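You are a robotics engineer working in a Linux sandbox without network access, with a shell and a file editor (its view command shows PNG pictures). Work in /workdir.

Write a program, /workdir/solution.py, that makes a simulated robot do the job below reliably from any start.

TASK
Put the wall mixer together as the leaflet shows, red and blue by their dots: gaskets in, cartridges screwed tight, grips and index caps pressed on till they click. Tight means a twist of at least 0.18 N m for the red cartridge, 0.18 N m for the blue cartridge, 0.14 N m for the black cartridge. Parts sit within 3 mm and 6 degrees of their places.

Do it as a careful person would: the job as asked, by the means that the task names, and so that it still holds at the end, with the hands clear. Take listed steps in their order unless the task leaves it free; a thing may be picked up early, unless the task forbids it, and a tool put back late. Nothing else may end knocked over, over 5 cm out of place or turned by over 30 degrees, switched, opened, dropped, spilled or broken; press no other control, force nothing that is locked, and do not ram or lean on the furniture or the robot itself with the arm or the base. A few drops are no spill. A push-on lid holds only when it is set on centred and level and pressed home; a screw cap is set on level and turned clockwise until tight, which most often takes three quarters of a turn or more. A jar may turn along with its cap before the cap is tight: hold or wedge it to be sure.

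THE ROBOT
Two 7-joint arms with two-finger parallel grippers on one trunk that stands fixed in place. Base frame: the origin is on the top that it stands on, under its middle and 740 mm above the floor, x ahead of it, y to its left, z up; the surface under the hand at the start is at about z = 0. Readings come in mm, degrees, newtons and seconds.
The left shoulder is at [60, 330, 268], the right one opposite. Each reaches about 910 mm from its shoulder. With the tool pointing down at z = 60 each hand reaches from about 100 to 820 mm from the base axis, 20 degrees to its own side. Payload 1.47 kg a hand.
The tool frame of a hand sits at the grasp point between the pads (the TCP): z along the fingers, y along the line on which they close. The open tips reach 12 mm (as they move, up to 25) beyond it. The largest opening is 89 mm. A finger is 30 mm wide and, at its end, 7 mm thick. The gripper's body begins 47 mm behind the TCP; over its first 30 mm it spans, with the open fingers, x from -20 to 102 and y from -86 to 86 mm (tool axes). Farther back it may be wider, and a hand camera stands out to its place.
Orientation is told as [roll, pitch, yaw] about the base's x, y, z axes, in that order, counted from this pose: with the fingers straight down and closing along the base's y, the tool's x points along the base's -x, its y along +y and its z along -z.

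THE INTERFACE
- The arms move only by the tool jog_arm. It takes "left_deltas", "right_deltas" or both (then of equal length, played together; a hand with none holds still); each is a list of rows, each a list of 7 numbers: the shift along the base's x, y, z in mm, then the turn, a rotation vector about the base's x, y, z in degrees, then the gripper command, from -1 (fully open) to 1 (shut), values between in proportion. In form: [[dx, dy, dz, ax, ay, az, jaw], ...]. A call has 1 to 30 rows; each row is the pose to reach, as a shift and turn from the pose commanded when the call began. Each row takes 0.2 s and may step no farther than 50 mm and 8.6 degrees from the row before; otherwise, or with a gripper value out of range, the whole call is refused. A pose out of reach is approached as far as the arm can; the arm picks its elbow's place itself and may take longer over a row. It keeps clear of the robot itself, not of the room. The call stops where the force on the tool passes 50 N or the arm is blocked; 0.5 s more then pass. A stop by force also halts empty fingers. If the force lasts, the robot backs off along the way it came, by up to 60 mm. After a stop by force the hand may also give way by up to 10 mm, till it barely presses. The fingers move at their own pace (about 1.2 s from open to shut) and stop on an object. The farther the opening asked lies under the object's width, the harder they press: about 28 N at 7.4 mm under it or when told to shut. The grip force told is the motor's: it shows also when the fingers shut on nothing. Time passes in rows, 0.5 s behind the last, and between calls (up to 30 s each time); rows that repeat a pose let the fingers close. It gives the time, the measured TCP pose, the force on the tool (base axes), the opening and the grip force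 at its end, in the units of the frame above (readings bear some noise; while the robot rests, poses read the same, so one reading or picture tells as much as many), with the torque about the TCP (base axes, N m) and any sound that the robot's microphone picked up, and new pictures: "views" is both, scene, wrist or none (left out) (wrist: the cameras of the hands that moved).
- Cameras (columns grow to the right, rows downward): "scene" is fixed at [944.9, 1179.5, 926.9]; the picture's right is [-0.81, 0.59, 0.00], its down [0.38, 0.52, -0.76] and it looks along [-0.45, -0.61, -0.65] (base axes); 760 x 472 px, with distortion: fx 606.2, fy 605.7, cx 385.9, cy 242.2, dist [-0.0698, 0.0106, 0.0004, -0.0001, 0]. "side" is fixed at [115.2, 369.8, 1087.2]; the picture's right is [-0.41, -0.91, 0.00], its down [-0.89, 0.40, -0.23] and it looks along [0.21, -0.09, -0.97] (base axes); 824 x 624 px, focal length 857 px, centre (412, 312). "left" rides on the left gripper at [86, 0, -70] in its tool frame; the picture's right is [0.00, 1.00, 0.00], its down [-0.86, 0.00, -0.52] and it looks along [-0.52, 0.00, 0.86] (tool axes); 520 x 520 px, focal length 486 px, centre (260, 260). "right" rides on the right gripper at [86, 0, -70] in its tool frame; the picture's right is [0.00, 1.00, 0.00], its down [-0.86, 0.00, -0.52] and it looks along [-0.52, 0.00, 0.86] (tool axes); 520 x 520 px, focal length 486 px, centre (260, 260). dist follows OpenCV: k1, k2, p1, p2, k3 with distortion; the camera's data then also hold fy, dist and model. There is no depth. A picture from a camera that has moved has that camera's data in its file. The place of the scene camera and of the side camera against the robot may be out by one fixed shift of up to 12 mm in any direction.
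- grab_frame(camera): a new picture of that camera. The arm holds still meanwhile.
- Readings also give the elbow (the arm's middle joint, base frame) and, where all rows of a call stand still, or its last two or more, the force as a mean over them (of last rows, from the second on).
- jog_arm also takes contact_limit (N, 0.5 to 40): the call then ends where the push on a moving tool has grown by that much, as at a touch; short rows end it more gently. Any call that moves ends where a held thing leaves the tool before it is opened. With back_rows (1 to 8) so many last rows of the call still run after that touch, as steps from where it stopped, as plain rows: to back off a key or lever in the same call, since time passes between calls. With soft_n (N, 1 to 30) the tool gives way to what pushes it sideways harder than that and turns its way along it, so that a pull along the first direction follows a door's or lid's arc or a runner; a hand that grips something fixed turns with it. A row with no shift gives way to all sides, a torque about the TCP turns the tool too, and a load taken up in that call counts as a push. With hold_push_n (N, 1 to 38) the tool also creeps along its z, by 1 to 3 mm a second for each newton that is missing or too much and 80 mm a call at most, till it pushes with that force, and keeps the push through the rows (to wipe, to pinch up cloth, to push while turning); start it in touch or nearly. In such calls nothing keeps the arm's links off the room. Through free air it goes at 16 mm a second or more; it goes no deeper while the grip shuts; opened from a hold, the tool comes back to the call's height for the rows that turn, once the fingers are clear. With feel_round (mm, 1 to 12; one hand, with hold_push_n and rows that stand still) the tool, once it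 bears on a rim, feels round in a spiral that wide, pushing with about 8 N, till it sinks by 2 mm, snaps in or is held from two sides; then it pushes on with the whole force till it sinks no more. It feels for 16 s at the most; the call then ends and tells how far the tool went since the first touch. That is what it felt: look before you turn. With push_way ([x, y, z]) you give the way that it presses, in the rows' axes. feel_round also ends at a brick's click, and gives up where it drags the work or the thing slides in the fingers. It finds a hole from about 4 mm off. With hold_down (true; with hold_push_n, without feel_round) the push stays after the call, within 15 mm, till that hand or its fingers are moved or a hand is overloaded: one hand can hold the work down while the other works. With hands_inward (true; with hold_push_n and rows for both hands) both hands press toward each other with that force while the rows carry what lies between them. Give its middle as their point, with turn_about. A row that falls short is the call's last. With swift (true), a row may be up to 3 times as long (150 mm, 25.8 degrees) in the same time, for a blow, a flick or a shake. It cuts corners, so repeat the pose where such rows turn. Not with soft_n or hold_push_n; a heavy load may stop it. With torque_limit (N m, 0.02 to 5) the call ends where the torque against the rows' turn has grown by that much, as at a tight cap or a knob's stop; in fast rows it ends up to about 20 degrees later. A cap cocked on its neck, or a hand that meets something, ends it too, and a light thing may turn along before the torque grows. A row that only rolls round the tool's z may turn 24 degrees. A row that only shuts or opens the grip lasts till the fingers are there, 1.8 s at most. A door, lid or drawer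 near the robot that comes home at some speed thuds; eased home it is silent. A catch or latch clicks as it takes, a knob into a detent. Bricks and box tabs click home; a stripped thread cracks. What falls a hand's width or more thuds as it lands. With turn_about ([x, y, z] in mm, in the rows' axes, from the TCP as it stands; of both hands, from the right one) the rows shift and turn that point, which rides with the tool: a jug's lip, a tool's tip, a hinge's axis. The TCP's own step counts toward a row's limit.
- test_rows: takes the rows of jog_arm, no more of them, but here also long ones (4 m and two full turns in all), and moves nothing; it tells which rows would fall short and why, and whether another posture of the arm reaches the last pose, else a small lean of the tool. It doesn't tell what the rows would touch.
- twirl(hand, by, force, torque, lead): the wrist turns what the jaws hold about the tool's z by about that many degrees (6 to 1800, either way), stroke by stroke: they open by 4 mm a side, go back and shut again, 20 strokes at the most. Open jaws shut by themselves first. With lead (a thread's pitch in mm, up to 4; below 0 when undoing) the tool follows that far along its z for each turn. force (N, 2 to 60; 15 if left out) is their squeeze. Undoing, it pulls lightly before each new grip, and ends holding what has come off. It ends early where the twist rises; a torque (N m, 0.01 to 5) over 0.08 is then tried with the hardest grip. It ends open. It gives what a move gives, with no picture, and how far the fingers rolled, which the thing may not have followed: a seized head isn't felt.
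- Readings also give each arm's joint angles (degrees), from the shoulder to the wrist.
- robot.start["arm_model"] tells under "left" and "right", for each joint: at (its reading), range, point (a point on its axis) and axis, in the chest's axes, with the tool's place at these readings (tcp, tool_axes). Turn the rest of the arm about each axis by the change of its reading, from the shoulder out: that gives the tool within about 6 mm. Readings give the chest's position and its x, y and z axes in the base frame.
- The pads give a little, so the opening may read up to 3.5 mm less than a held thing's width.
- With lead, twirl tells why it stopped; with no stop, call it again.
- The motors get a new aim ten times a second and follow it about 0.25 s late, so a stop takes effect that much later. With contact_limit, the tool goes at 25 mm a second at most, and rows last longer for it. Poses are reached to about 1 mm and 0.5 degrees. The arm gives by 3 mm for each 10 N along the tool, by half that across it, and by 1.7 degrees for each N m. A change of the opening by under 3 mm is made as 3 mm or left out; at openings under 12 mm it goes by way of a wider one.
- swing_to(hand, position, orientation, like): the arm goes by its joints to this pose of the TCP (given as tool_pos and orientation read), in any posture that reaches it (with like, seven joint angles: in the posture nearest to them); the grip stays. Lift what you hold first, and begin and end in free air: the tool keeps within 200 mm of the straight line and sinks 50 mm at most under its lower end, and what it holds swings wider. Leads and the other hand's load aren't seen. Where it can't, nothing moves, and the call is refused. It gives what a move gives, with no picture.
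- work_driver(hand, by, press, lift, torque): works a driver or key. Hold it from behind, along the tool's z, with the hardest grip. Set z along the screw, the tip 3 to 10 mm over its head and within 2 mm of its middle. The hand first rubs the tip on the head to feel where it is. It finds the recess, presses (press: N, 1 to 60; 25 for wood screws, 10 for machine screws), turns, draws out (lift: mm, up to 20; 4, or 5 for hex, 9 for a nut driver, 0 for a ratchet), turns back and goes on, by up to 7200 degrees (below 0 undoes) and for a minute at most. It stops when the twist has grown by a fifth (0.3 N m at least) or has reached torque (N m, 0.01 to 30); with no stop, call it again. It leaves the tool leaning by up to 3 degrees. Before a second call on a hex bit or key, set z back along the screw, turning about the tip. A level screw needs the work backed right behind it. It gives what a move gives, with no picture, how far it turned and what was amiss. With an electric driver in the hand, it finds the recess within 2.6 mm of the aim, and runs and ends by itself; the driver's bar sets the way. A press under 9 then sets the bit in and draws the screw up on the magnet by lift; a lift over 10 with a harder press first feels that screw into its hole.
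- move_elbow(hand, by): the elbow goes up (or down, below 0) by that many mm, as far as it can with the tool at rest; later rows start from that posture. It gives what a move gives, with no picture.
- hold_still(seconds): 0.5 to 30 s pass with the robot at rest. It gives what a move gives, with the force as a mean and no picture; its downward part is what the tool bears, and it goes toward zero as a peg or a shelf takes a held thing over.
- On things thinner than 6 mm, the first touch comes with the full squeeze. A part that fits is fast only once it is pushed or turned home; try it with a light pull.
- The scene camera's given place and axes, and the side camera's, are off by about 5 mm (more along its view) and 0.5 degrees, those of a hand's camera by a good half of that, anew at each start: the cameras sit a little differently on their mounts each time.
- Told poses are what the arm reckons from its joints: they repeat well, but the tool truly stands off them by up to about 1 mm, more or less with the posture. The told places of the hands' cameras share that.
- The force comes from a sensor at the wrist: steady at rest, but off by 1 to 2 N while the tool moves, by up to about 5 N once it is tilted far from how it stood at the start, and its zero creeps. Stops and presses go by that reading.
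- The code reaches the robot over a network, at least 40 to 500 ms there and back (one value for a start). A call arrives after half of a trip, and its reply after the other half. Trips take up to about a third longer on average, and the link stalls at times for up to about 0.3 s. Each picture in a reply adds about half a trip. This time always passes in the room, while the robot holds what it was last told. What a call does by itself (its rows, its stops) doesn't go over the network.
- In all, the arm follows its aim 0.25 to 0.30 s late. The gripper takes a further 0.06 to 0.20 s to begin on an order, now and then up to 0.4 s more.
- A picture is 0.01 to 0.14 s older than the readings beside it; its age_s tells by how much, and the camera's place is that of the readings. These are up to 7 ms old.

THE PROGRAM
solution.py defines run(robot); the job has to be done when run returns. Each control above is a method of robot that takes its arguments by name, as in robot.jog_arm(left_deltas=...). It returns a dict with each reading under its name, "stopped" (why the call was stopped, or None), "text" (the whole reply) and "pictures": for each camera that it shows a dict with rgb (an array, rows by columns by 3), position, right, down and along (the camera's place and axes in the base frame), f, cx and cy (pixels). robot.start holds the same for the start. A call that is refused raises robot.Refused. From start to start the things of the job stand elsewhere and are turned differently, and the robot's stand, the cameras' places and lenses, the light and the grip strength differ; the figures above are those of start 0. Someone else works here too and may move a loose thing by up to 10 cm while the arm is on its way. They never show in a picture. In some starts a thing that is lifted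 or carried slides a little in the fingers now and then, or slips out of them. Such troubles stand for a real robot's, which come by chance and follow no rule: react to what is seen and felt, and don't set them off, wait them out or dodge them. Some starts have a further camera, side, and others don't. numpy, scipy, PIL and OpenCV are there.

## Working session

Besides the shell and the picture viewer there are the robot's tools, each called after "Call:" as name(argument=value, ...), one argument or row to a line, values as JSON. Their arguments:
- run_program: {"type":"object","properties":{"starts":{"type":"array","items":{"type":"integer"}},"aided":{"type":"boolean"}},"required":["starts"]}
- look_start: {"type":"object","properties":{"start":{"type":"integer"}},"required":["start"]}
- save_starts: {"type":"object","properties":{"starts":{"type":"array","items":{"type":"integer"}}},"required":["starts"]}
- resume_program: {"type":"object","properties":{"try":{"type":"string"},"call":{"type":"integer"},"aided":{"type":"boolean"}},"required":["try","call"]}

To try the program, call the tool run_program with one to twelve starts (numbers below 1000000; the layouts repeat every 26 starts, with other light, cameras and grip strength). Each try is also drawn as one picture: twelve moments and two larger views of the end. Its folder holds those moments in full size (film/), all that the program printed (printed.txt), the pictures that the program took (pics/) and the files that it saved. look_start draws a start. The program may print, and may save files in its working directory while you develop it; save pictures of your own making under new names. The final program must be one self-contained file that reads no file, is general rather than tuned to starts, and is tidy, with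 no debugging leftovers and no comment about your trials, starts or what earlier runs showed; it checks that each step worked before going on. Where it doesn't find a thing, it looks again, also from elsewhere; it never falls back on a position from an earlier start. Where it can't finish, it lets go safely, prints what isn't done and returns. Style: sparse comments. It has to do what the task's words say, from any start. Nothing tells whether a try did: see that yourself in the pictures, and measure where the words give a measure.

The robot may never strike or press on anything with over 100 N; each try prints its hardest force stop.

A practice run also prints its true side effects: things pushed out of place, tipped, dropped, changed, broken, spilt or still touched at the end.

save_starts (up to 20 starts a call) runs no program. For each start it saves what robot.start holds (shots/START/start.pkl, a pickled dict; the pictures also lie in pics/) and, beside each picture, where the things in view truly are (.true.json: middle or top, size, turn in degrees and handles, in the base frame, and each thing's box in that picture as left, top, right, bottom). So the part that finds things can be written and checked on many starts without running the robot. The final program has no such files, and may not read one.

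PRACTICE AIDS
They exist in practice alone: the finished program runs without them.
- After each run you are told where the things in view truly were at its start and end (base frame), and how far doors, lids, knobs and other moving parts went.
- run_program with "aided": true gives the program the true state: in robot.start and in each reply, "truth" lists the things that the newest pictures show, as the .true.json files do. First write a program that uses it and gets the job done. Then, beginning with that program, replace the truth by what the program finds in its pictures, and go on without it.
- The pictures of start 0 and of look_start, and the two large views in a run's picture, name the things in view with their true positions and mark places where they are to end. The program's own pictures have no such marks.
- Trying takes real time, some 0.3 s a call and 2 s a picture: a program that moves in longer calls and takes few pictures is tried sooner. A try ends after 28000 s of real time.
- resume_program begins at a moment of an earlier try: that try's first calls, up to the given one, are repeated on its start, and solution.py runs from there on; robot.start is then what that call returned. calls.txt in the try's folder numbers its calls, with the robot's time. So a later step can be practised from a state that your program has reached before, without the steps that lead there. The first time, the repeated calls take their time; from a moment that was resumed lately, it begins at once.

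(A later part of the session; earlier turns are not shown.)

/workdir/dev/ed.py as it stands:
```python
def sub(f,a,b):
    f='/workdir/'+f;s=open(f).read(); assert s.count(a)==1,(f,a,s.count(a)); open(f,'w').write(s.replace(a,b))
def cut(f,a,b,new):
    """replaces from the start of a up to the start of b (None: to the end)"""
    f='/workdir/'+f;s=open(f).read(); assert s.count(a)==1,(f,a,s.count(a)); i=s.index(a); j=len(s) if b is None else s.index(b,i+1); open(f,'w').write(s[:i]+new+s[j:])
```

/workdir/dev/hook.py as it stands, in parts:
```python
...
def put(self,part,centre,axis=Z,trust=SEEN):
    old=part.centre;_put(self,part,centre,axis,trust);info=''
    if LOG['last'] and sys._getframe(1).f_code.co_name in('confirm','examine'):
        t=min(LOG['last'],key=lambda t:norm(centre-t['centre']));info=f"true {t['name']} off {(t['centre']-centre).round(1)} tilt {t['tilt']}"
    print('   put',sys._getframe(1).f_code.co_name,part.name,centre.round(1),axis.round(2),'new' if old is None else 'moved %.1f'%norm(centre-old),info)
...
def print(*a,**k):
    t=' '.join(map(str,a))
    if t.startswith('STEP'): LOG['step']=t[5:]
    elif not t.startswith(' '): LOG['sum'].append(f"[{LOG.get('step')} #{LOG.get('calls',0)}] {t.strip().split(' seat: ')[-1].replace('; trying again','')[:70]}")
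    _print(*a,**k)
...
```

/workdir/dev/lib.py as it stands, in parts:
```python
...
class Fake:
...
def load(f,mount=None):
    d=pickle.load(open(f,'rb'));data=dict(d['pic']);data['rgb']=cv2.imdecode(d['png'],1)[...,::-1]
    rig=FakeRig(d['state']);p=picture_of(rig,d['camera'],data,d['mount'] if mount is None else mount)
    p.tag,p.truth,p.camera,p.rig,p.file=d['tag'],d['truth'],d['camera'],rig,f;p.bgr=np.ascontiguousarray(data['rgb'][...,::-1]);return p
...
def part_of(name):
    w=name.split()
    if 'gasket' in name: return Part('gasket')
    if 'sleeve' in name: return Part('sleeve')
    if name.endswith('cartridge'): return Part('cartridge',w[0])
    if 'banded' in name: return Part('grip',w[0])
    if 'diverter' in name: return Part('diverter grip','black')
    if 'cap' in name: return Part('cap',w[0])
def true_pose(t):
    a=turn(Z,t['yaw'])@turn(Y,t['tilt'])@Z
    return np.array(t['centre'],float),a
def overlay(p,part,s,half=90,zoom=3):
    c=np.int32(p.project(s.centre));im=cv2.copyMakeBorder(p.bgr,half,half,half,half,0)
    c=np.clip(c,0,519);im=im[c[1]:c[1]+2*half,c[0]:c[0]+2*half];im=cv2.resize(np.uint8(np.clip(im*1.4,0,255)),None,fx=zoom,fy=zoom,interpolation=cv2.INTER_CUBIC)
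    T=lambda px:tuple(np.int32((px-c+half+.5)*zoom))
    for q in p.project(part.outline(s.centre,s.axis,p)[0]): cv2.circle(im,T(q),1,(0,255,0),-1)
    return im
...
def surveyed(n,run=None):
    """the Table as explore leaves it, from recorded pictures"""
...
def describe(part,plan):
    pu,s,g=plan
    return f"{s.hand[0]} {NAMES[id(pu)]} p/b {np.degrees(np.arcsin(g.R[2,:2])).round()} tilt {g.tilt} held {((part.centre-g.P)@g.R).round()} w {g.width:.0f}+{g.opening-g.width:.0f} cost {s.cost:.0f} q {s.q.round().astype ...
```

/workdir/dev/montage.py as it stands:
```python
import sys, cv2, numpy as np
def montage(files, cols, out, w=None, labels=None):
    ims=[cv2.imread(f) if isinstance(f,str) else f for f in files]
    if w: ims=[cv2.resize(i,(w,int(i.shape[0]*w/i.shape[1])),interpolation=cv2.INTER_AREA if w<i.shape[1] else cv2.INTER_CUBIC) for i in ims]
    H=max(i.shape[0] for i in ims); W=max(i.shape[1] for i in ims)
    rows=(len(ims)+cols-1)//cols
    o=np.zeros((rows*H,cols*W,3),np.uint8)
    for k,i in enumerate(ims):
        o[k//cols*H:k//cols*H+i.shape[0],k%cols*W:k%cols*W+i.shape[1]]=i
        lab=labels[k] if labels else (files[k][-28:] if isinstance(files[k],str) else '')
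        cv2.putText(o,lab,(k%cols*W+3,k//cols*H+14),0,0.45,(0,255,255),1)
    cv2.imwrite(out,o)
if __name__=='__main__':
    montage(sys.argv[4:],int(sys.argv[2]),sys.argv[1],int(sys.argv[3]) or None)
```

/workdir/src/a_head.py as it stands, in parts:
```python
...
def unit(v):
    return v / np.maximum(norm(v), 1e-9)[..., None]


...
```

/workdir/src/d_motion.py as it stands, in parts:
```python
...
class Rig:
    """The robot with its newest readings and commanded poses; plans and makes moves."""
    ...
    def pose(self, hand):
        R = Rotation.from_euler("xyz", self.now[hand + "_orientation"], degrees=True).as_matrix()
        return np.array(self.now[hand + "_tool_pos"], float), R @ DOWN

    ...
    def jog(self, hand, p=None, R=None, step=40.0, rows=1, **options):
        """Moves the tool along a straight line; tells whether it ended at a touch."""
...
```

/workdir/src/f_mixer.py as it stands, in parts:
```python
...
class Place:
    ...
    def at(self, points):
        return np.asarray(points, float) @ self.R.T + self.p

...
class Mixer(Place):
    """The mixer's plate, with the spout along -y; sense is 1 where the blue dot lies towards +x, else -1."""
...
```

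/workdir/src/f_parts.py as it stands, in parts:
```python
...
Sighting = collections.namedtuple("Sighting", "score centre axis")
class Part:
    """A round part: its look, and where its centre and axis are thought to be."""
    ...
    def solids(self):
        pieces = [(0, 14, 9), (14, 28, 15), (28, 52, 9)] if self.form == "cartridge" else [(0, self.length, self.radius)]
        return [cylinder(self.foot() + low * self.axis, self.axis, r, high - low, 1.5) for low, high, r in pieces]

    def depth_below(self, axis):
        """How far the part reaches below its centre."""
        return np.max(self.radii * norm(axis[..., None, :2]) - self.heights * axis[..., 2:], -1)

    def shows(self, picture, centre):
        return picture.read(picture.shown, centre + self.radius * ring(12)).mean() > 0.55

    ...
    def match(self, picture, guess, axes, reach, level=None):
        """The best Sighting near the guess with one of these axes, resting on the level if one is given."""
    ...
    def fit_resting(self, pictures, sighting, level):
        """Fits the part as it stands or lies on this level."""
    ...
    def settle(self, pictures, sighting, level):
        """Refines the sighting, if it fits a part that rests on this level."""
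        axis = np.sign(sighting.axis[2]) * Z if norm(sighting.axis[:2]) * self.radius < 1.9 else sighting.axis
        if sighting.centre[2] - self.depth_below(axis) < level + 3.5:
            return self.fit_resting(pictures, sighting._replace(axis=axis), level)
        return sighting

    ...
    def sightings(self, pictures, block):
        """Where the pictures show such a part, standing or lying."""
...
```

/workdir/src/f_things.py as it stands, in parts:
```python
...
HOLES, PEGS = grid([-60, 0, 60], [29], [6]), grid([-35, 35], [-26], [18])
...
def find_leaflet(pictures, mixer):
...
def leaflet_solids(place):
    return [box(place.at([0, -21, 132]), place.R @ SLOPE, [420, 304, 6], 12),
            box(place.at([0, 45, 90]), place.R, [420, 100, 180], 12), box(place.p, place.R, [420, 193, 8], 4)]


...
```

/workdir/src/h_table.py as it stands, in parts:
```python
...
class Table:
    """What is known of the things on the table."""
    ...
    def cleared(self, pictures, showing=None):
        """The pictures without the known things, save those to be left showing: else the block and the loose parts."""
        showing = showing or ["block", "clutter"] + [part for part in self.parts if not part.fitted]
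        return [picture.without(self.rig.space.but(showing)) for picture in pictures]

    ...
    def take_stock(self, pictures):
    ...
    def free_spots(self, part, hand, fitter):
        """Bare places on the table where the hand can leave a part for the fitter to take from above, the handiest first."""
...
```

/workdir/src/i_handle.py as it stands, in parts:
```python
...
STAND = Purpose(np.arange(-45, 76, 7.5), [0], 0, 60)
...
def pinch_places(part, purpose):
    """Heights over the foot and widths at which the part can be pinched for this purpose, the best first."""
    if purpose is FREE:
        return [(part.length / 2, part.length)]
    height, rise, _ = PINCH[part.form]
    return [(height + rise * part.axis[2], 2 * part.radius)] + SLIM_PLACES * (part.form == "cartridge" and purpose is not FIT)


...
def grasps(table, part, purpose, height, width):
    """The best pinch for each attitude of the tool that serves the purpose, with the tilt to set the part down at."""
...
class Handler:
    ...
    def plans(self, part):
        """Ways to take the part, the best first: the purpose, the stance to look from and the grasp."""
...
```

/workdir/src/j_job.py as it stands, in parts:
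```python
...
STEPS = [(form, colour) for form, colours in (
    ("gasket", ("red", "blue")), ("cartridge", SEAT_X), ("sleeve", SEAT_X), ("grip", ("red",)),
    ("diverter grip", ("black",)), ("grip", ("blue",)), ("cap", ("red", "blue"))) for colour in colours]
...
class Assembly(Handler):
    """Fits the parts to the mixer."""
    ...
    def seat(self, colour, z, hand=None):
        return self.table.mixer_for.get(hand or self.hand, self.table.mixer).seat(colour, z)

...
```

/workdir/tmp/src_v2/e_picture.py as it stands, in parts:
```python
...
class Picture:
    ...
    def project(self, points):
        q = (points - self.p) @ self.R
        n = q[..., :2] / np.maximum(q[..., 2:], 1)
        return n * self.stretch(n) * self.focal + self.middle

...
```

```bash
cd /workdir; awk '/STEP cartridge black 0/{f=1} f&&/STEP cartridge black 4/{exit} f' runs/032_start2/printed.txt | sed 's/, /,/g; s/^ *//' | grep -v "^pic" | grep -v "swing" | cut -c1-220
```

```text
STEP cartridge black 0
EXAMINE black cartridge [ 590. -428.   14.] Sighting(score=np.float64(0.4551873564173949),centre=array([ 590.65329625,-427.38280191,  13.21434058]),axis=array([ 0.97064019,-0.16373848,-0.17620252]))
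put examine black cartridge [ 590.7 -427.4   13.6] [ 0.97 -0.16 -0.18] moved 0.7 true black cartridge off [ 0.3 -0.6 -0.6] tilt 100
#162 404 jog_a r [589.4,-427.1,98.3] [0,-3,170] F [0.4,0.3,0.8] w 43.2 0.0  
put confirm black cartridge [ 590.8 -427.7   13.6] [ 0.97 -0.16 -0.19] moved 0.3 true black cartridge off [ 0.2 -0.3 -0.6] tilt 100
PLAN right lay pitch,bank [-4. -0.] tilt 7.5 held [ 5.3  0.  14.3] spare 14 cost 137 red 0 cpu 1.0
#164 406 jog_a r [589.6,-427.2,73.2] [0,-3,170] F [0.0,-0.1,1.3] w 43.2 0.0 {'contact_limit': 6} 
#165 409 jog_a r [586.7,-427.1,28.4] [0,-3,170] F [0.2,0.1,0.8] w 43.2 0.0 {'contact_limit': 5} 
#166 410 jog_a r [586.5,-427.1,28.4] [0,-4,170] F [0.4,0.5,0.9] w 29.6 27.8  
#167 412 jog_a r [587.0,-426.7,44.4] [0,-4,170] F [0.2,0.3,0.2] w 29.6 28.0 {'contact_limit': 15} 
#168 414 jog_a r [589.8,-427.7,88.8] [0,-4,170] F [0.1,0.5,0.5] w 29.6 28.1 {'contact_limit': 15} 
#169 420 jog_a r [546.6,-466.2,79.0] [0,8,-60] F [0.5,0.3,0.2] w 29.6 28.0  
#170 423 jog_a r [546.5,-466.5,36.7] [0,7,-60] F [0.2,0.1,0.6] w 29.6 28.2 {'contact_limit': 5} 
#171 426 jog_a r [547.0,-466.2,29.2] [0,7,-60] F [0.3,0.3,1.0] w 29.6 28.0 {'contact_limit': 3} ['stopped in row 11 (right hand): the force on the tool changed by as much as was asked']
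put let_go black cartridge [ 543.5 -460.1   15.5] [-0.5   0.87 -0.  ] moved 57.4 
#172 427 jog_a r [547.0,-466.2,29.1] [0,7,-60] F [0.2,0.2,1.0] w 43.5 0.0  
put set_down black cartridge [ 543.5 -460.1   15. ] [-0.5   0.87 -0.  ] moved 0.5 
#173 430 jog_a r [551.1,-473.8,88.8] [0,7,-60] F [0.3,0.6,0.6] w 43.5 0.0 {'contact_limit': 15} 
STEP cartridge black 1
EXAMINE black cartridge [ 543. -460.   15.] Sighting(score=np.float64(0.46883049384002196),centre=array([ 541.36309988,-456.93828008,  12.97885212]),axis=array([-0.49390112, 0.8500666 ,-0.1828892 ]))
put examine black cartridge [ 541.3 -457.    13.6] [-0.49  0.85 -0.19] moved 4.0 true black cartridge off [ 0.7 -0.  -0.6] tilt 101
#181 449 jog_a r [542.0,-457.5,98.4] [0,3,120] F [0.0,-0.3,0.8] w 43.5 0.0  
put confirm black cartridge [ 541.2 -457.1   13.6] [-0.49  0.85 -0.19] moved 0.2 true black cartridge off [ 0.8  0.1 -0.6] tilt 101
PLAN right lay pitch,bank [4. 0.] tilt -7.5 held [-5.3 -0.  14.3] spare 14 cost 138 red 0 cpu 0.8
#183 451 jog_a r [541.9,-458.4,73.5] [0,4,120] F [0.2,-0.2,0.9] w 43.5 0.0 {'contact_limit': 6} 
#184 454 jog_a r [543.4,-461.0,27.8] [0,4,120] F [0.2,-0.1,1.2] w 43.5 0.0 {'contact_limit': 5} 
#185 456 jog_a r [543.6,-461.0,28.1] [0,4,120] F [0.3,0.3,1.2] w 29.6 27.8  
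#186 457 jog_a r [543.2,-461.2,44.6] [0,4,120] F [0.1,-0.3,0.1] w 29.6 27.9 {'contact_limit': 15} 
#187 460 jog_a r [542.0,-458.8,88.2] [0,4,120] F [0.4,0.5,0.1] w 29.6 28.0 {'contact_limit': 15} 
#188 462 jog_a r [549.4,-463.6,78.5] [0,-8,150] F [0.5,0.0,0.3] w 29.6 27.7  
#189 465 jog_a r [549.8,-463.6,36.4] [0,-8,150] F [0.4,0.4,0.4] w 29.6 27.9 {'contact_limit': 5} 
#190 468 jog_a r [550.1,-463.4,28.9] [0,-8,150] F [0.6,0.1,1.4] w 29.6 28.4 {'contact_limit': 3} ['stopped in row 11 (right hand): the force on the tool changed by as much as was asked']
put let_go black cartridge [ 543.8 -459.7   15.5] [-0.87  0.5  -0.  ] moved 4.2 
#191 469 jog_a r [550.1,-463.4,28.8] [0,-8,150] F [0.4,0.4,1.1] w 43.5 0.3  
put set_down black cartridge [ 543.8 -459.7   15. ] [-0.87  0.5  -0.  ] moved 0.5 
#192 472 jog_a r [556.8,-468.2,88.7] [0,-7,150] F [0.3,0.6,0.9] w 43.5 0.1 {'contact_limit': 15} 
STEP cartridge black 2
EXAMINE black cartridge [ 544. -460.   15.] Sighting(score=np.float64(0.5030243228214064),centre=array([ 540.43458451,-458.17745912,  13.14863834]),axis=array([-0.84904973, 0.49247744,-0.19126037]))
put examine black cartridge [ 540.4 -458.2   13.6] [-0.85  0.49 -0.2 ] moved 4.0 true black cartridge off [ 0.6 -0.8 -0.6] tilt 101
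#200 492 jog_a r [540.0,-458.1,98.5] [0,4,150] F [0.0,0.1,0.8] w 43.5 0.0  
put confirm black cartridge [ 540.5 -458.3   13.6] [-0.84  0.5  -0.2 ] moved 0.1 true black cartridge off [ 0.5 -0.7 -0.6] tilt 101
PLAN right lay pitch,bank [ 4. -0.] tilt -7.5 held [-5.3 -0.  14.3] spare 14 cost 138 red 0 cpu 0.9
#202 494 jog_a r [541.6,-459.5,73.7] [0,4,149] F [0.1,0.3,1.2] w 43.5 0.1 {'contact_limit': 6} 
#203 497 jog_a r [544.3,-460.6,28.2] [0,4,149] F [0.1,-0.1,1.2] w 43.5 0.0 {'contact_limit': 5} 
#204 499 jog_a r [544.4,-460.5,28.2] [0,4,149] F [0.2,0.0,1.3] w 29.6 27.8  
#205 500 jog_a r [544.1,-460.4,44.6] [0,4,149] F [-0.1,0.5,0.1] w 29.6 27.8 {'contact_limit': 15} 
#206 503 jog_a r [541.7,-458.8,88.0] [0,4,149] F [0.0,0.0,0.1] w 29.6 28.4 {'contact_limit': 15} 
#207 504 jog_a r [549.3,-463.6,77.8] [0,-8,150] F [0.3,1.0,0.5] w 29.6 27.8  
#208 507 jog_a r [549.9,-463.4,37.0] [0,-7,150] F [0.0,0.3,0.5] w 29.6 27.6 {'contact_limit': 5} 
#209 510 jog_a r [549.9,-463.3,29.3] [0,-7,150] F [0.2,0.2,1.5] w 29.6 27.7 {'contact_limit': 3} ['stopped in row 11 (right hand): the force on the tool changed by as much as was asked']
put let_go black cartridge [ 543.7 -459.7   15.8] [-0.86  0.5  -0.  ] moved 4.1 
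#210 512 jog_a r [549.9,-463.3,29.3] [0,-7,150] F [0.1,0.1,1.4] w 43.5 0.0  
put set_down black cartridge [ 543.7 -459.7   15. ] [-0.86  0.5  -0.  ] moved 0.9 
#211 515 jog_a r [556.4,-468.0,88.9] [0,-7,150] F [0.2,0.7,1.2] w 43.5 0.0 {'contact_limit': 15} 
STEP cartridge black 3
EXAMINE black cartridge [ 544. -460.   15.] Sighting(score=np.float64(0.5367292480753695),centre=array([ 540.70802418,-458.1728017 ,  12.8892708 ]),axis=array([-0.84998771, 0.49142841,-0.18978674]))
put examine black cartridge [ 540.7 -458.2   13.6] [-0.85  0.49 -0.2 ] moved 3.6 true black cartridge off [ 0.3  0.2 -0.6] tilt 101
#219 534 jog_a r [540.2,-458.0,98.3] [0,4,150] F [0.2,0.4,0.9] w 43.5 0.0  
put confirm black cartridge [ 540.9 -458.4   13.6] [-0.85  0.49 -0.19] moved 0.4 true black cartridge off [ 0.1  0.4 -0.6] tilt 101
PLAN right lay pitch,bank [ 4. -0.] tilt -7.5 held [-5.3 -0.  14.3] spare 14 cost 138 red 0 cpu 0.8
#221 536 jog_a r [542.1,-459.4,72.8] [0,4,150] F [0.3,-0.1,1.2] w 43.5 0.0 {'contact_limit': 6} 
#222 540 jog_a r [544.7,-460.4,28.1] [0,4,150] F [0.2,-0.1,1.1] w 43.5 0.1 {'contact_limit': 5} 
#223 541 jog_a r [544.9,-460.4,28.1] [0,4,150] F [0.2,0.3,1.1] w 29.6 28.0  
#224 543 jog_a r [544.6,-460.3,44.8] [0,4,150] F [0.2,0.1,0.1] w 29.6 28.0 {'contact_limit': 15} 
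#225 545 jog_a r [542.6,-459.0,89.0] [0,4,150] F [0.5,0.4,0.2] w 29.6 27.7 {'contact_limit': 15} 
#226 546 jog_a r [549.0,-463.5,78.6] [0,-7,150] F [0.1,0.3,0.0] w 29.6 28.2  
#227 549 jog_a r [549.6,-463.4,37.0] [0,-7,150] F [0.4,0.3,0.5] w 29.6 27.9 {'contact_limit': 5} 
#228 552 jog_a r [549.8,-463.2,29.2] [0,-7,150] F [0.4,0.3,1.3] w 29.6 27.4 {'contact_limit': 3} ['stopped in row 11 (right hand): the force on the tool changed by as much as was asked']
put let_go black cartridge [ 543.7 -459.6   15.8] [-0.86  0.5  -0.  ] moved 3.7 
#229 554 jog_a r [549.7,-463.1,29.2] [0,-7,150] F [0.1,0.2,1.2] w 43.5 0.0  
put set_down black cartridge [ 543.7 -459.6   15. ] [-0.86  0.5  -0.  ] moved 0.8 
#230 557 jog_a r [557.0,-467.7,88.7] [0,-8,150] F [0.2,0.2,0.5] w 43.5 0.1 {'contact_limit': 15} 
```

```bash
cd /workdir && awk '/STEP cartridge black 0/{f=1} f&&/STEP cartridge black 3/{exit} f' runs/032_start4/printed.txt | sed 's/, /,/g; s/^ *//' | grep -v "^pic" | grep -v "swing" | cut -c1-220; grep "put take_stock" runs/032_start4/printed.txt | grep cartr
```

```text
STEP cartridge black 0
#135 329 jog_a l [331.7,487.5,133.1] [0,0,-165] F [-0.5,-0.7,0.1] w 43.7 0.1  
PLAN left fit pitch,bank [0. 0.] tilt 0.0 held [ 0.   0.  16.1] spare 14 cost -16 red 0 cpu 1.9
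#137 332 jog_a l [331.6,487.3,108.0] [0,0,-165] F [-0.5,-0.4,0.3] w 43.7 0.0 {'contact_limit': 6} 
#138 335 jog_a l [331.8,487.0,63.2] [0,0,-165] F [-0.3,-0.4,0.4] w 43.7 0.1 {'contact_limit': 5} 
#139 336 jog_a l [331.8,487.0,63.3] [0,0,-165] F [-0.3,-0.3,0.5] w 17.6 17.6  
#140 338 jog_a l [331.8,487.0,63.3] [0,0,-165] F [-0.4,-0.3,0.3] w 43.7 0.1  
cartridge,black seat: the fingers missed the black cartridge; trying again
STEP cartridge black 1
#141 340 jog_a l [331.3,487.1,102.7] [0,0,-165] F [-0.3,-0.3,0.1] w 43.7 0.0 {'contact_limit': 15} 
STEP cartridge black 2
EXAMINE black cartridge [332. 487.  47.] Sighting(score=np.float64(0.45438189483495145),centre=array([332.18228288,487.15698618, 31.83576955]),axis=array([0.00186079,0.00207511,0.99999612]))
put examine black cartridge [331.1 487.6  47. ] [0. 0. 1.] moved 0.6 true black cartridge off [  0.9  -0.6 -15. ] tilt 0
#149 363 jog_a l [330.8,487.6,133.3] [0,0,-75] F [-0.2,-0.6,0.4] w 43.7 0.0  
PLAN left fit pitch,bank [0. 0.] tilt 0.0 held [ 0.   0.  16.1] spare 14 cost -16 red 0 cpu 2.0
#151 365 jog_a l [331.0,487.8,108.3] [0,0,-75] F [-0.7,-0.4,0.4] w 43.7 0.1 {'contact_limit': 6} 
#152 368 jog_a l [331.2,487.5,62.9] [0,0,-75] F [-0.5,-0.4,0.2] w 43.7 0.0 {'contact_limit': 5} 
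#153 371 jog_a l [331.2,487.5,62.9] [0,0,-75] F [-0.8,-0.4,0.2] w 17.6 15.3  
#154 372 jog_a l [331.2,487.5,62.9] [0,0,-75] F [-0.7,-0.5,0.2] w 43.7 0.0  
cartridge,black seat: the fingers missed the black cartridge; trying again
   put take_stock blue cartridge [552.  524.2  13.6] [ 0.53 -0.83 -0.18] new 
   put take_stock red cartridge [445.8 403.9  13.6] [-0.41  0.89 -0.18] new 
```

```bash
cd /workdir && cat > dev/t_stock.py <<'E'
from lib import *
run=sys.argv[1];name=sys.argv[2]
fs=sorted(glob.glob(f'/workdir/runs/{run}/x_*.pkl'))[:22]
D=[pickle.load(open(x,'rb')) for x in fs];last=next(d for d in D if np.any(d['mount']))
rig=Rig(Fake(0));T=Table(rig,[Part(form, colour if form in ("cartridge", "diverter grip", "cap") else "") for form, colour in STEPS])
T.mixer=Mixer(*last['mixer']);S=rig.space.solids;S['mixer']=T.mixer.solids()
pics=[load(x,last['mount']) for x,d in zip(fs,D) if d['tag']=='sweep'][:8]
S['leaflet']=leaflet_solids(find_leaflet(T.cleared(pics),T.mixer));T.take_stock(pics)
tr={t['name']:t for p in pics for t in p.truth}
print('block',T.block.p,T.block.yaw,tr['cartridge block']['centre'],tr['cartridge block']['yaw'])
t=tr[name];c,a=true_pose(t);part=part_of(name);cl=T.cleared(pics)
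print(c,a,T.block.at(HOLES))
for s in part.sightings(cl,T.block): print(s)
ims=[]
for p in cl:
    if np.abs(p.project(c)-260).max()<260:
        m=part.match(p,c,[a],5);print(p.file[-9:],part.shows(p,c),m.score,(m.centre-c).round(1),part.fit_resting([p],m,c[2]-part.depth_below(a)).score)
        ims.append(overlay(p,part,Sighting(0,c,a),50,4))
cv2.imwrite('/workdir/tmp/m.png',np.hstack(ims))
E
./py dev/t_stock.py 032_start4 'black cartridge'
```

```text
block [309.14 505.24   0.  ] 230.76891263476364 [310.0, 506.0, 11.0] -130.0
[332. 488.  32.] [0. 0. 1.] [[369.55 533.38   6.  ]
 [331.6  486.9    6.  ]
 [293.65 440.43   6.  ]]
Sighting(score=np.float64(0.1918960336964209), centre=array([332.28, 487.4 ,  32.  ]), axis=array([0., 0., 1.]))
x_002.pkl True 0.4851016104221344 [-1.  -0.9  0.4] 0.8272727272727273
x_004.pkl True 0.32927578687667847 [0.  1.7 1. ] 0.7264150943396226
x_008.pkl True 0.19419950246810913 [ 0.9 -0.2  0.3] 0.7786259541984732
x_009.pkl True 0.08820348978042603 [ 0.  -1.  -0.1] 0.68
```

View /workdir/tmp/m.png

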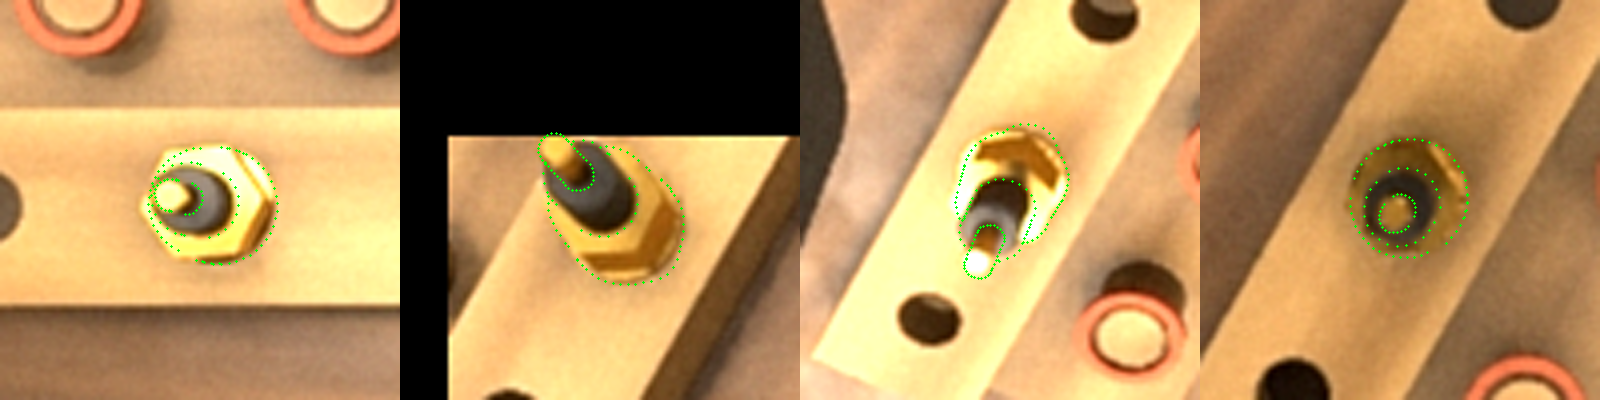

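```bash
cd /workdir && PYTHONPATH=dev python3 - <<'E'
from ed import *
sub('src/f_parts.py','if sighting.centre[2] - self.depth_below(axis) < level + 3.5:','if -7 < sighting.centre[2] - self.depth_below(axis) - level < 3.5:')
E
cat > tmp/a.py <<'E'
from lib import *
T=surveyed(2);A=Assembly(T);rig=T.rig
for p in T.parts:
    if p.name=='red cartridge': T.put(p,T.mixer.seat(p.colour,112));p.fitted=p.colour
part=next(p for p in T.parts if p.name=='black cartridge')
print(T.free_spots(part,'right','right'))
for c,a in (([590.7,-427.4,13.6],[0.97,-0.16,-0.18]),([541.3,-457,13.6],[-0.49,0.85,-0.19]),([540.4,-458.2,13.6],[-0.85,0.49,-0.2])):
    T.put(part,np.array(c),unit(np.array(a)));print(c)
    for pl in pinch_places(part,STAND)[:1]:
        o=grasps(T,part,STAND,*pl)
        for i in np.argsort(o.cost)[:4]: print('  ',o.cost[i].round(),np.degrees(np.arcsin(o.R[i,2,:2])).round(),o.tilt[i],((part.centre-o.P[i])@o.R[i]).round())
    k=0
    for plan in itertools.islice(A.plans(part),300):
        if plan[0] is STAND:
            print(describe(part,plan));k+=1
            if k>2:break
E
cp tmp/a.py dev/t_tmp.py; ./py dev/t_tmp.py; grep -h "PLAN" runs/032_start[1356]/printed.txt | grep -v " fit " | cut -c1-120
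```

```text
[[ 543.13 -460.05    0.  ]
 [ 415.52  -78.33    0.  ]
 [ 542.8   -78.22    0.  ]
 [ 288.13   48.84    0.  ]
 [ 203.24   91.19    0.  ]
 [ 627.69 -120.57    0.  ]
 [ 627.95 -417.55    0.  ]
 [ 288.05  133.69    0.  ]]
[590.7, -427.4, 13.6]
   85.0 [-25.   0.] 75.0 [ 5.  0. 16.]
   92.0 [-33.   0.] 67.5 [ 5. -0. 18.]
   97.0 [63.  0.] -37.5 [-9. -0. 13.]
   98.0 [55.  0.] -45.0 [-10.  -0.  14.]
[541.3, -457, 13.6]
   inf [56.  0.] -45.0 [-15.  -0.  18.]
   inf [63.  0.] -37.5 [-14.   0.  17.]
   inf [54. 15.] -45.0 [-15.   0.  18.]
   inf [60. 15.] -37.5 [-14.   0.  17.]
[540.4, -458.2, 13.6]
   inf [57.  0.] -45.0 [-15.   0.  18.]
   inf [64.  0.] -37.5 [-14.   0.  17.]
   inf [54. 15.] -45.0 [-15.   0.  18.]
   inf [61. 15.] -37.5 [-14.   0.  17.]
   PLAN right free pitch,bank [-30.   0.] tilt 0.0 held [11.   0.  17.8] spare 14 cost 210 red 0 cpu 0.9
   PLAN right stand pitch,bank [-33.   0.] tilt 67.5 held [ 5.  -0.  18.1] spare 14 cost 92 red 0 cpu 0.6
   PLAN right stand pitch,bank [-32.   0.] tilt 67.5 held [ 4.9  0.  18.1] spare 14 cost 95 red 0 cpu 0.8
   PLAN right lay pitch,bank [-3.  0.] tilt 7.5 held [ 5.3 -0.  14.3] spare 14 cost 138 red 0 cpu 0.8
   PLAN right stand pitch,bank [-33.   0.] tilt 67.5 held [ 5.  -0.  18.1] spare 14 cost 92 red 0 cpu 0.6
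   PLAN right stand pitch,bank [-30.   0.] tilt -30.0 held [-3.7 -0.  20.7] spare 10 cost 82 red 0 cpu 1.2
   PLAN right lay pitch,bank [-7.  0.] tilt -15.0 held [-16.2  -0.   19. ] spare 14 cost 158 red 0 cpu 0.9
   PLAN right stand pitch,bank [-32.   0.] tilt 67.5 held [ 4.9  0.  18.1] spare 14 cost 91 red 0 cpu 0.6
   PLAN right stand pitch,bank [-36.   0.] tilt 67.5 held [ 5.1  0.  18. ] spare 14 cost 95 red 0 cpu 0.8
   PLAN left lay pitch,bank [ 4. 15.] tilt 15.0 held [ 5.2  0.  23. ] spare 14 cost 196 red 0 cpu 0.8
   PLAN left stand pitch,bank [-31.   0.] tilt 67.5 held [ 4.9 -0.  18.1] spare 14 cost 90 red 0 cpu 0.5
   PLAN left stand pitch,bank [-35.   0.] tilt 67.5 held [ 5.  -0.  18.1] spare 14 cost 96 red 0 cpu 0.6
   PLAN left lay pitch,bank [ 3. -0.] tilt -7.5 held [-5.4  0.  14.3] spare 14 cost 138 red 0 cpu 0.9
   PLAN left stand pitch,bank [-35.   0.] tilt 67.5 held [ 5.  -0.  18.1] spare 14 cost 94 red 0 cpu 0.7
   PLAN left stand pitch,bank [52. 15.] tilt -37.5 held [-14.1  -0.   16. ] spare 12 cost 125 red 0 cpu 0.7
   PLAN right lay pitch,bank [3. 0.] tilt -7.5 held [-11.3  -0.   14.3] spare 14 cost 147 red 0 cpu 0.9
   PLAN right stand pitch,bank [-34.   0.] tilt 67.5 held [ 5.  -0.  18.1] spare 14 cost 93 red 0 cpu 0.7
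   PLAN right stand pitch,bank [-34.   0.] tilt 67.5 held [ 5.   0.  18.1] spare 14 cost 93 red 0 cpu 0.8
   PLAN right stand pitch,bank [-33.   0.] tilt 67.5 held [ 5.  -0.  18.1] spare 14 cost 92 red 0 cpu 0.6
   PLAN right stand pitch,bank [8. 0.] tilt 7.5 held [-0.6  0.  17.2] spare 14 cost 38 red 0 cpu 1.1
```

```bash
cd /workdir && dev/show 032_start5 'STEP diverter grip black 0' 'STEP diverter grip black 5' 230;  dev/show 032_start6 'STEP sleeve black 0' 'STEP sleeve black 3' 200 | grep -v swing | head -16; grep -n -B6 -A4 "50 N\|passed" runs/032_start3/printed.txt | cut -c1-260 | head -30
```

```text
STEP diverter grip black 0
#366 1116 swing l [108.6,44.1,101.2] [0,0,-30] q [82,-23,-1,163,-1,40,-129]  dq 1 F [-0.2,-0.2,0.3] w 0.0 22.2  
#367 1118 j l [108.8,43.8,101.3] [0,0,-30] F [-0.3,-0.2,0.2] w 45.5 0.0  
put confirm black diverter grip [109.7  45.1  14. ] [0. 0. 1.] moved 1.8 true black diverter grip off [-0.7 -0.1  0. ] tilt 0
PLAN left fit pitch,bank [0. 0.] tilt 0.0 held [ 0.   0.  17.4] spare 12 cost -19 red 0 cpu 0.6
#369 1120 j l [110.4,44.9,76.4] [0,0,-30] F [-0.1,0.1,0.4] w 45.5 0.1 c6 
#370 1124 j l [109.8,44.9,31.6] [0,0,-30] F [-0.2,0.0,0.0] w 45.5 0.0 c5 
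#371 1125 j l [109.8,44.8,31.8] [0,0,-30] F [-0.2,-0.1,0.1] w 34.1 28.3  
#372 1126 j l [109.7,45.5,39.5] [0,0,-30] F [-0.4,0.0,-0.7] w 34.1 27.3 c15 
#373 1130 j l [109.7,44.9,91.7] [0,0,-30] F [-0.3,0.0,-0.4] w 34.1 28.1 c15 
#374 1136 j l [388.9,247.6,188.7] [0,0,15] F [-0.5,-0.2,-0.4] w 34.1 28.3  
#375 1138 j l [388.6,247.6,174.0] [0,0,15] F [0.0,-0.3,-0.4] w 34.1 28.5 c4 
#376 1140 j l [389.3,247.4,168.4] [0,0,15] F [-0.4,-0.2,0.6] w 34.1 27.9 c3 ['stopped in row 6 (left hand): the force on the tool changed by as much as was asked']
FOOT 136.6
#377 1148 j l [388.5,247.5,167.9] [0,-2,15] F [-0.7,0.2,2.4] w 34.1 27.8 {'hold_push_n': 16,'feel_round': 3} ['the left tool went since the first touch: [-1.2,0.1,0.0]','stopped in row 4 (left hand): it sank and bears again,or is 
FOOT 136.1
#378 1155 j l [387.7,247.1,167.9] [0,-4,15] F [-0.6,-0.2,1.5] w 34.1 27.7 {'hold_push_n': 16,'feel_round': 6} ['the left tool went since the first touch: [-1.0,-0.1,-0.1]','stopped in row 4 (left hand): it sank and bears again,or 
FOOT 136.1
diverter grip,black seat: the black diverter grip does not go onto its seat; trying again
STEP diverter grip black 1
#379 1158 j l [385.0,246.4,207.3] [0,-4,15] F [-0.2,-0.1,-0.2] w 34.1 28.0 c15 
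#380 1165 j l [234.3,-64.5,81.4] [0,0,0] F [-0.2,0.0,-0.4] w 34.1 28.3  
#381 1168 j l [235.1,-65.1,42.4] [0,0,0] F [-0.1,-0.1,0.3] w 34.1 28.1 c5 ['stopped in row 11 (left hand): the force on the tool changed by as much as was asked']
diverter grip,black seat: something stands on the spot that seemed free; trying again
STEP diverter grip black 2
#382 1171 j l [234.2,-64.5,82.9] [0,0,0] F [-0.5,0.0,-0.5] w 34.1 27.7 c15 
#383 1173 j l [170.9,-0.9,81.9] [0,0,0] F [-0.2,-0.3,-0.3] w 34.1 27.7  
#384 1176 j l [171.0,-1.2,42.1] [0,0,0] F [-0.5,-0.1,0.6] w 34.1 27.9 c5 ['stopped in row 11 (left hand): the force on the tool changed by as much as was asked']
diverter grip,black seat: something stands on the spot that seemed free; trying again
STEP diverter grip black 3
#385 1179 j l [170.9,-0.8,81.9] [0,0,0] F [-0.2,-0.2,-0.5] w 34.1 27.6 c15 
#386 1182 j l [128.5,-129.0,81.9] [0,0,0] F [-0.5,-0.1,-0.3] w 34.1 27.8  
#387 1185 j l [128.8,-129.2,41.9] [0,0,0] F [0.2,-0.3,0.8] w 34.1 28.2 c5 ['stopped in row 11 (left hand): the force on the tool changed by as much as was asked']
diverter grip,black seat: something stands on the spot that seemed free; trying again
STEP diverter grip black 4
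#388 1188 j l [129.2,-128.5,82.1] [0,0,0] F [-0.2,-0.3,-0.4] w 34.1 27.4 c15 
#389 1190 j l [235.4,-149.3,81.4] [0,0,0] F [-0.3,-0.1,0.0] w 34.1 28.1  
#390 1194 j l [234.9,-149.6,41.8] [0,0,0] F [-0.4,0.2,0.7] w 34.1 27.5 c5 ['stopped in row 11 (left hand): the force on the tool changed by as much as was asked']
put let_go black diverter grip [ 234.8 -149.6   24. ] [-0. -0.  1.] moved 231.6 
#391 1195 j l [234.8,-149.7,41.8] [0,0,0] F [-0.4,0.1,0.2] w 47.5 0.2  
put set_down black diverter grip [ 234.8 -149.6   14. ] [0. 0. 1.] moved 10.0 
#392 1198 j l [235.0,-149.7,102.4] [0,0,0] F [-0.3,0.0,-0.3] w 47.5 0.0 c15 
STEP sleeve black 0
#249 729 j r [160.0,-601.9,102.6] [0,0,-165] F [0.8,0.6,-0.5] w 54.7 0.1  
put confirm sleeve [ 160.1 -601.4   15.5] [0. 0. 1.] moved 0.4 true chrome sleeve off [-0.1  0.4  0.5] tilt 0
PLAN right fit pitch,bank [0. 0.] tilt 0.0 held [ 0.   0.  17.3] spare 14 cost -23 red 0 cpu 0.7
#251 731 j r [160.2,-601.5,77.5] [0,0,-165] F [0.8,0.6,-0.3] w 54.7 0.1 c6 
#252 734 j r [159.9,-601.4,32.6] [0,0,-165] F [0.9,0.6,-0.2] w 54.7 0.0 c5 
#253 736 j r [159.8,-601.4,32.6] [0,0,-165] F [0.8,0.6,-0.1] w 26.9 0.0  
#254 737 j r [159.8,-601.4,32.6] [0,0,-165] F [0.8,0.5,-0.1] w 54.7 0.1  
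sleeve,black seat: the fingers missed the sleeve; trying again
STEP sleeve black 1
#255 739 j r [160.0,-601.2,73.1] [0,0,-165] F [0.8,0.4,-0.5] w 54.7 0.0 c15 
STEP sleeve black 2
EXAMINE sleeve [ 160. -601.   16.] Sighting(score=np.float64(0.0035126845271888137),centre=array([ 145.74441558,-613.39396307,  12.44215704]),axis=array([ 0.92458747,-0.0692152 ,-0.37462952]))
EXAMINE sleeve [  95. -535.   16.] Sighting(score=np.float64(0.7569598644058366),centre=array([  95.09056209,-534.68428922,  15.62430062]),axis=array([9.38789085e-04,3.89002492e-04,9.99999484e-01]))
put examine sleeve [  95.1 -534.7   15.5] [0. 0. 1.] moved 93.1 true chrome sleeve off [-0.1 -0.3  0.5] tilt 0
#273 782 j r [97.8,-545.1,102.1] [0,8,-75] F [0.5,0.3,-0.5] w 54.7 0.1  
433-   #319 973 jog_a r [300.1, -427.2, 199.9] [0, 0, -60] F [-0.3, -0.3, -0.7] w 0.0 22.6  
434-   #320 974 jog_a r [300.0, -427.1, 196.5] [0, 0, -60] F [-0.1, 0.1, -0.6] w 0.0 22.5  
435-   #321 978 jog_a r [299.9, -427.0, 181.6] [0, 0, -60] F [-0.4, 0.0, 0.2] w 0.0 21.7 {'contact_limit': 3} ['stopped in row 12 (right hand): the force on the tool changed by as much as was asked']
436-   TOP 0.9
437-   #322 981 jog_a r [302.6, -428.1, 181.0] [0, 0, -60] F [-14.2, 5.0, 38.0] w 0.0 21.8 {'hold_push_n': 38} 
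438-   #323 982 jog_a r [302.8, -428.2, 181.1] [0, 0, -60] F [-16.4, 6.9, 32.5] w 0.0 22.0  
439:   #324 984 jog_a r [303.6, -428.6, 181.7] [0, 0, -60] F [-0.8, -0.2, 1.8] w 0.0 21.9 {'contact_limit': 40} ['stopped in row 7 (right hand): the force on the tool passed its limit at 52 N (the readings are from after the stop)']
440-   #325 987 jog_a r [305.4, -429.0, 180.2] [0, 0, -60] F [-15.9, 5.3, 38.7] w 0.0 23.1 {'hold_push_n': 38} ['heard: snap']
441-   TOP -0.5
442-   #326 989 jog_a r [299.6, -426.3, 221.6] [0, 0, -60] F [-0.2, -0.1, -0.8] w 0.0 22.3  
443-   put install grip [ 300.  -427.1  141.5] [0. 0. 1.] moved 1.5 
```

```bash
cd /workdir && grep -h "hold_push_n': 38" runs/02[6-9]*/printed.txt runs/032*/printed.txt | sed 's/.*F \(\[[^]]*\]\).*38} */\1 /' | sort | awk '{printf "%s | ", $0} NR%4==0{print ""}'; echo; cat dev/holds.py | head -30; cat > dev/e18.py <<'E'


def run(robot):
    rig=Rig.__new__(Rig);rig.robot=robot;rig.now=dict(robot.start);rig.clicks=0;h='right'
    rig.aim={h:rig.pose(h)};rig.opening={h:0}
    for k in range(4):
        rig.jog(h,rows=12,hold_push_n=38,soft_n=3)
        if rig.clicks: break
E
./build dev/e18.py dev/hook.py
```

```text
[-14.2, 5.0, 38.0]  | [-14.9, 1.9, 37.1] ['heard: snap'] | [-14.9, 4.4, 38.6]  | [-14.9, 8.9, 38.4] ['heard: snap'] | 
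[-15.3, 8.1, 38.1] ['heard: snap'] | [-15.9, 4.0, 37.5] ['heard: snap'] | [-15.9, 5.3, 38.7] ['heard: snap'] | [-15.9, 8.5, 38.0] ['heard: snap'] | 
[-16.1, 4.2, 38.9] ['heard: snap'] | [-16.1, 7.1, 36.7] ['heard: snap'] | [-16.1, 9.2, 37.1]  | [-16.3, 1.6, 39.9]  | 
[-16.5, -5.2, 36.9] ['heard: snap'] | [-16.5, 10.3, 37.7] ['heard: snap'] | [-16.6, -2.3, 37.2] ['heard: snap'] | [-16.6, 3.5, 36.9] ['heard: snap'] | 
[-16.8, 6.9, 36.9] ['heard: snap'] | [-16.9, 0.4, 36.8]  | [-16.9, 2.4, 39.2]  | [-17.1, -6.0, 37.5]  | 
[-17.1, 5.4, 39.1] ['head pan, tilt: [-29.4, 61.2]', 'heard: snap'] | [-17.1, 6.8, 36.8] ['heard: snap'] | [-17.2, -0.6, 38.7]  | [-17.2, 8.4, 37.9]  | 
[-17.3, 2.3, 37.5] ['heard: snap'] | [-17.4, -2.6, 37.4] ['heard: snap'] | [-17.5, 0.5, 37.4]  | [-17.7, -2.4, 36.9] ['heard: snap'] | 
[-17.7, 2.8, 37.9] ['head pan, tilt: [-29.4, 61.2]', 'heard: snap'] | [-17.7, 4.1, 38.8] ['heard: snap'] | [-17.7, 5.1, 37.2] ['head pan, tilt: [-29.4, 61.2]', 'heard: snap'] | [-17.7, 7.4, 38.6] ['heard: snap'] | 
[-17.7, 9.0, 37.8]  | [-17.9, -4.1, 37.8] ['head pan, tilt: [-29.4, 61.2]', 'heard: snap'] | [-18.3, -3.3, 38.2] ['heard: snap'] | [-18.3, -4.5, 37.4] ['heard: snap'] | 
[-18.4, 2.3, 36.7] ['heard: snap'] | [-18.6, -1.5, 38.5] ['heard: snap'] | [-18.6, -2.0, 36.6]  | [-18.6, -2.1, 37.8] ['heard: snap'] | 
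[-18.6, 7.7, 37.8]  | [-18.7, -1.3, 36.3]  | [-18.7, -3.5, 37.4] ['heard: snap'] | [-18.8, -0.1, 38.2] ['heard: snap'] | 
[-19.0, 2.2, 37.4]  | [-19.1, 3.3, 38.0] ['heard: snap'] | [-19.1, 7.5, 38.7] ['heard: snap, snap'] | [-19.2, -7.0, 37.1] ['heard: snap'] | 
[-19.2, 2.2, 37.7] ['heard: snap'] | [-19.3, -4.6, 37.6] ['heard: snap'] | [-19.3, 6.2, 36.6] ['heard: snap'] | [-19.5, 7.7, 39.6] ['heard: snap'] | 
[-19.6, -0.4, 38.9] ['heard: snap'] | [-20.0, -4.3, 37.7] ['head pan, tilt: [-29.4, 61.2]', 'heard: snap'] | [-20.3, 8.2, 37.6]  | [-21.6, -5.0, 39.4]  | 
[-21.8, 0.4, 38.6]  | [-3.5, -2.5, 35.8]  | 
import sys,re,numpy as np,collections
np.set_printoptions(precision=2,suppress=True,linewidth=170)
A=collections.defaultdict(list);S=collections.defaultdict(list);F=collections.defaultdict(list)
vec=lambda s:[np.array(x.split(),float) for x in re.findall(r'\[([-\d. e+]+)\]',s)]
for d in sys.argv[1:]:
    L=open(d+'/printed.txt').read().split('\n');step=''
    for i,l in enumerate(L):
        if l.startswith('STEP'): step=l[5:]
        if 'HOLD' in l and 'true' in L[i-1]:
            t=vec(L[i-1])[0];v=vec(l);row=np.r_[float(l.split()[2]),t,v[-1]-t,float(l.split()[-1])]
            if abs(t).max()>2.2 or abs(v[-1]).max()>2.5 or row[0]<.4 or (abs(row[-1])>5): print(d[-3:],step,L[i-1].split()[1],row,'tilt',L[i-1].split()[-1])
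            else: A[step.split()[0]].append(row)
        if 'FOOT' in l: F[step.split()[0]].append(l.split()[1])
for k,a in A.items(): a=np.array(a);print(k,len(a),'mean',a.mean(0),'sd',a.std(0),'min',a[:,0].min())
for k,a in F.items(): print(k,*a)
1855 solution.py
```

Call:
resume_program(
  try="032_start3",
  call=321,
)

```text
start 3: the program ran to its end; ended at 979 s after 1 calls; force stops 0; side effects: mixer cold knob is still touched; picture: runs/033_start3/film.png
truly, at the start (base frame, mm): fibre gasket middle [161.0, -99.0, 20.0], turned -122.0 degrees; chrome sleeve middle [111.0, -449.0, 16.0], turned 90.0 degrees; fibre gasket middle [123.0, -158.0, 20.0], turned -122.0 degrees; chrome sleeve middle [82.0, -520.0, 16.0], turned -151.0 degrees; chrome sleeve middle [186.0, -437.0, 16.0], turned -68.0 degrees; red cartridge middle [338.0, -187.0, 13.0], turned -129.0 degrees; red banded grip middle [269.0, -742.0, 15.0], turned 104.0 degrees; red index cap middle [314.0, 30.0, 5.0], turned -88.0 degrees; blue cartridge middle [353.0, -78.0, 13.0], turned 54.0 degrees; blue banded grip middle [340.0, -555.0, 15.0], turned -45.0 degrees; blue index cap middle [352.0, -20.0, 5.0], turned 123.0 degrees; black cartridge middle [189.0, -158.0, 32.0], turned -88.0 degrees; black diverter grip middle [194.0, -636.0, 14.0], turned 95.0 degrees; cartridge block middle [164.0, -143.0, 11.0], turned -122.0 degrees
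truly, at the end (base frame, mm): fibre gasket middle [300.0, -427.0, 98.0], turned -139.0 degrees; chrome sleeve middle [300.0, -350.0, 104.0], turned 90.0 degrees; fibre gasket middle [300.0, -272.0, 98.0], turned -141.0 degrees; chrome sleeve middle [300.0, -427.0, 104.0], turned -106.0 degrees; chrome sleeve middle [300.0, -272.0, 104.0], turned -39.0 degrees; red cartridge middle [300.0, -272.0, 112.0], turned -32.0 degrees; red banded grip middle [300.0, -272.0, 142.0], turned 164.0 degrees; red index cap middle [314.0, 30.0, 5.0], turned -88.0 degrees; blue cartridge middle [300.0, -428.0, 112.0], turned 104.0 degrees; blue banded grip middle [300.0, -428.0, 142.0], turned -15.0 degrees; blue index cap middle [352.0, -20.0, 5.0], turned 123.0 degrees; black cartridge middle [300.0, -350.0, 111.0], turned -134.0 degrees; black diverter grip middle [300.0, -350.0, 140.0], turned 124.0 degrees; wall mixer leaflet middle [517.0, -392.0, 133.0], turned -92.0 degrees; cartridge block middle [164.0, -143.0, 11.0], turned -122.0 degrees
                                                                                                                                                                                                                                                                                                                                                                                                                                                                                                                                                                                                                                                                                                                                                                                                                                                                                                                                                                                                                                                                                                                                                                                                                                                                                                                                                                                                  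                                                                                                                                                                                                                                                                                                                                                                                                                                                                                                                                                                                                                                                                                                                                                                                                                                                                                                                                                                                                                                                                                                                                                                            
SUMMARY t=979 cpu=1
```

```bash
cd /workdir && cat runs/033*/printed.txt | cut -c1-250 | head
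```

```text
   #1 979 jog_a r [299.8, -426.4, 180.4] [0, -1, -60] F [-2.9, 0.2, 39.3] w 0.0 22.5 {'hold_push_n': 38, 'soft_n': 3} ['heard: snap']
                                                                                                                                                                                                                                                          
SUMMARY t=979 cpu=1 
```

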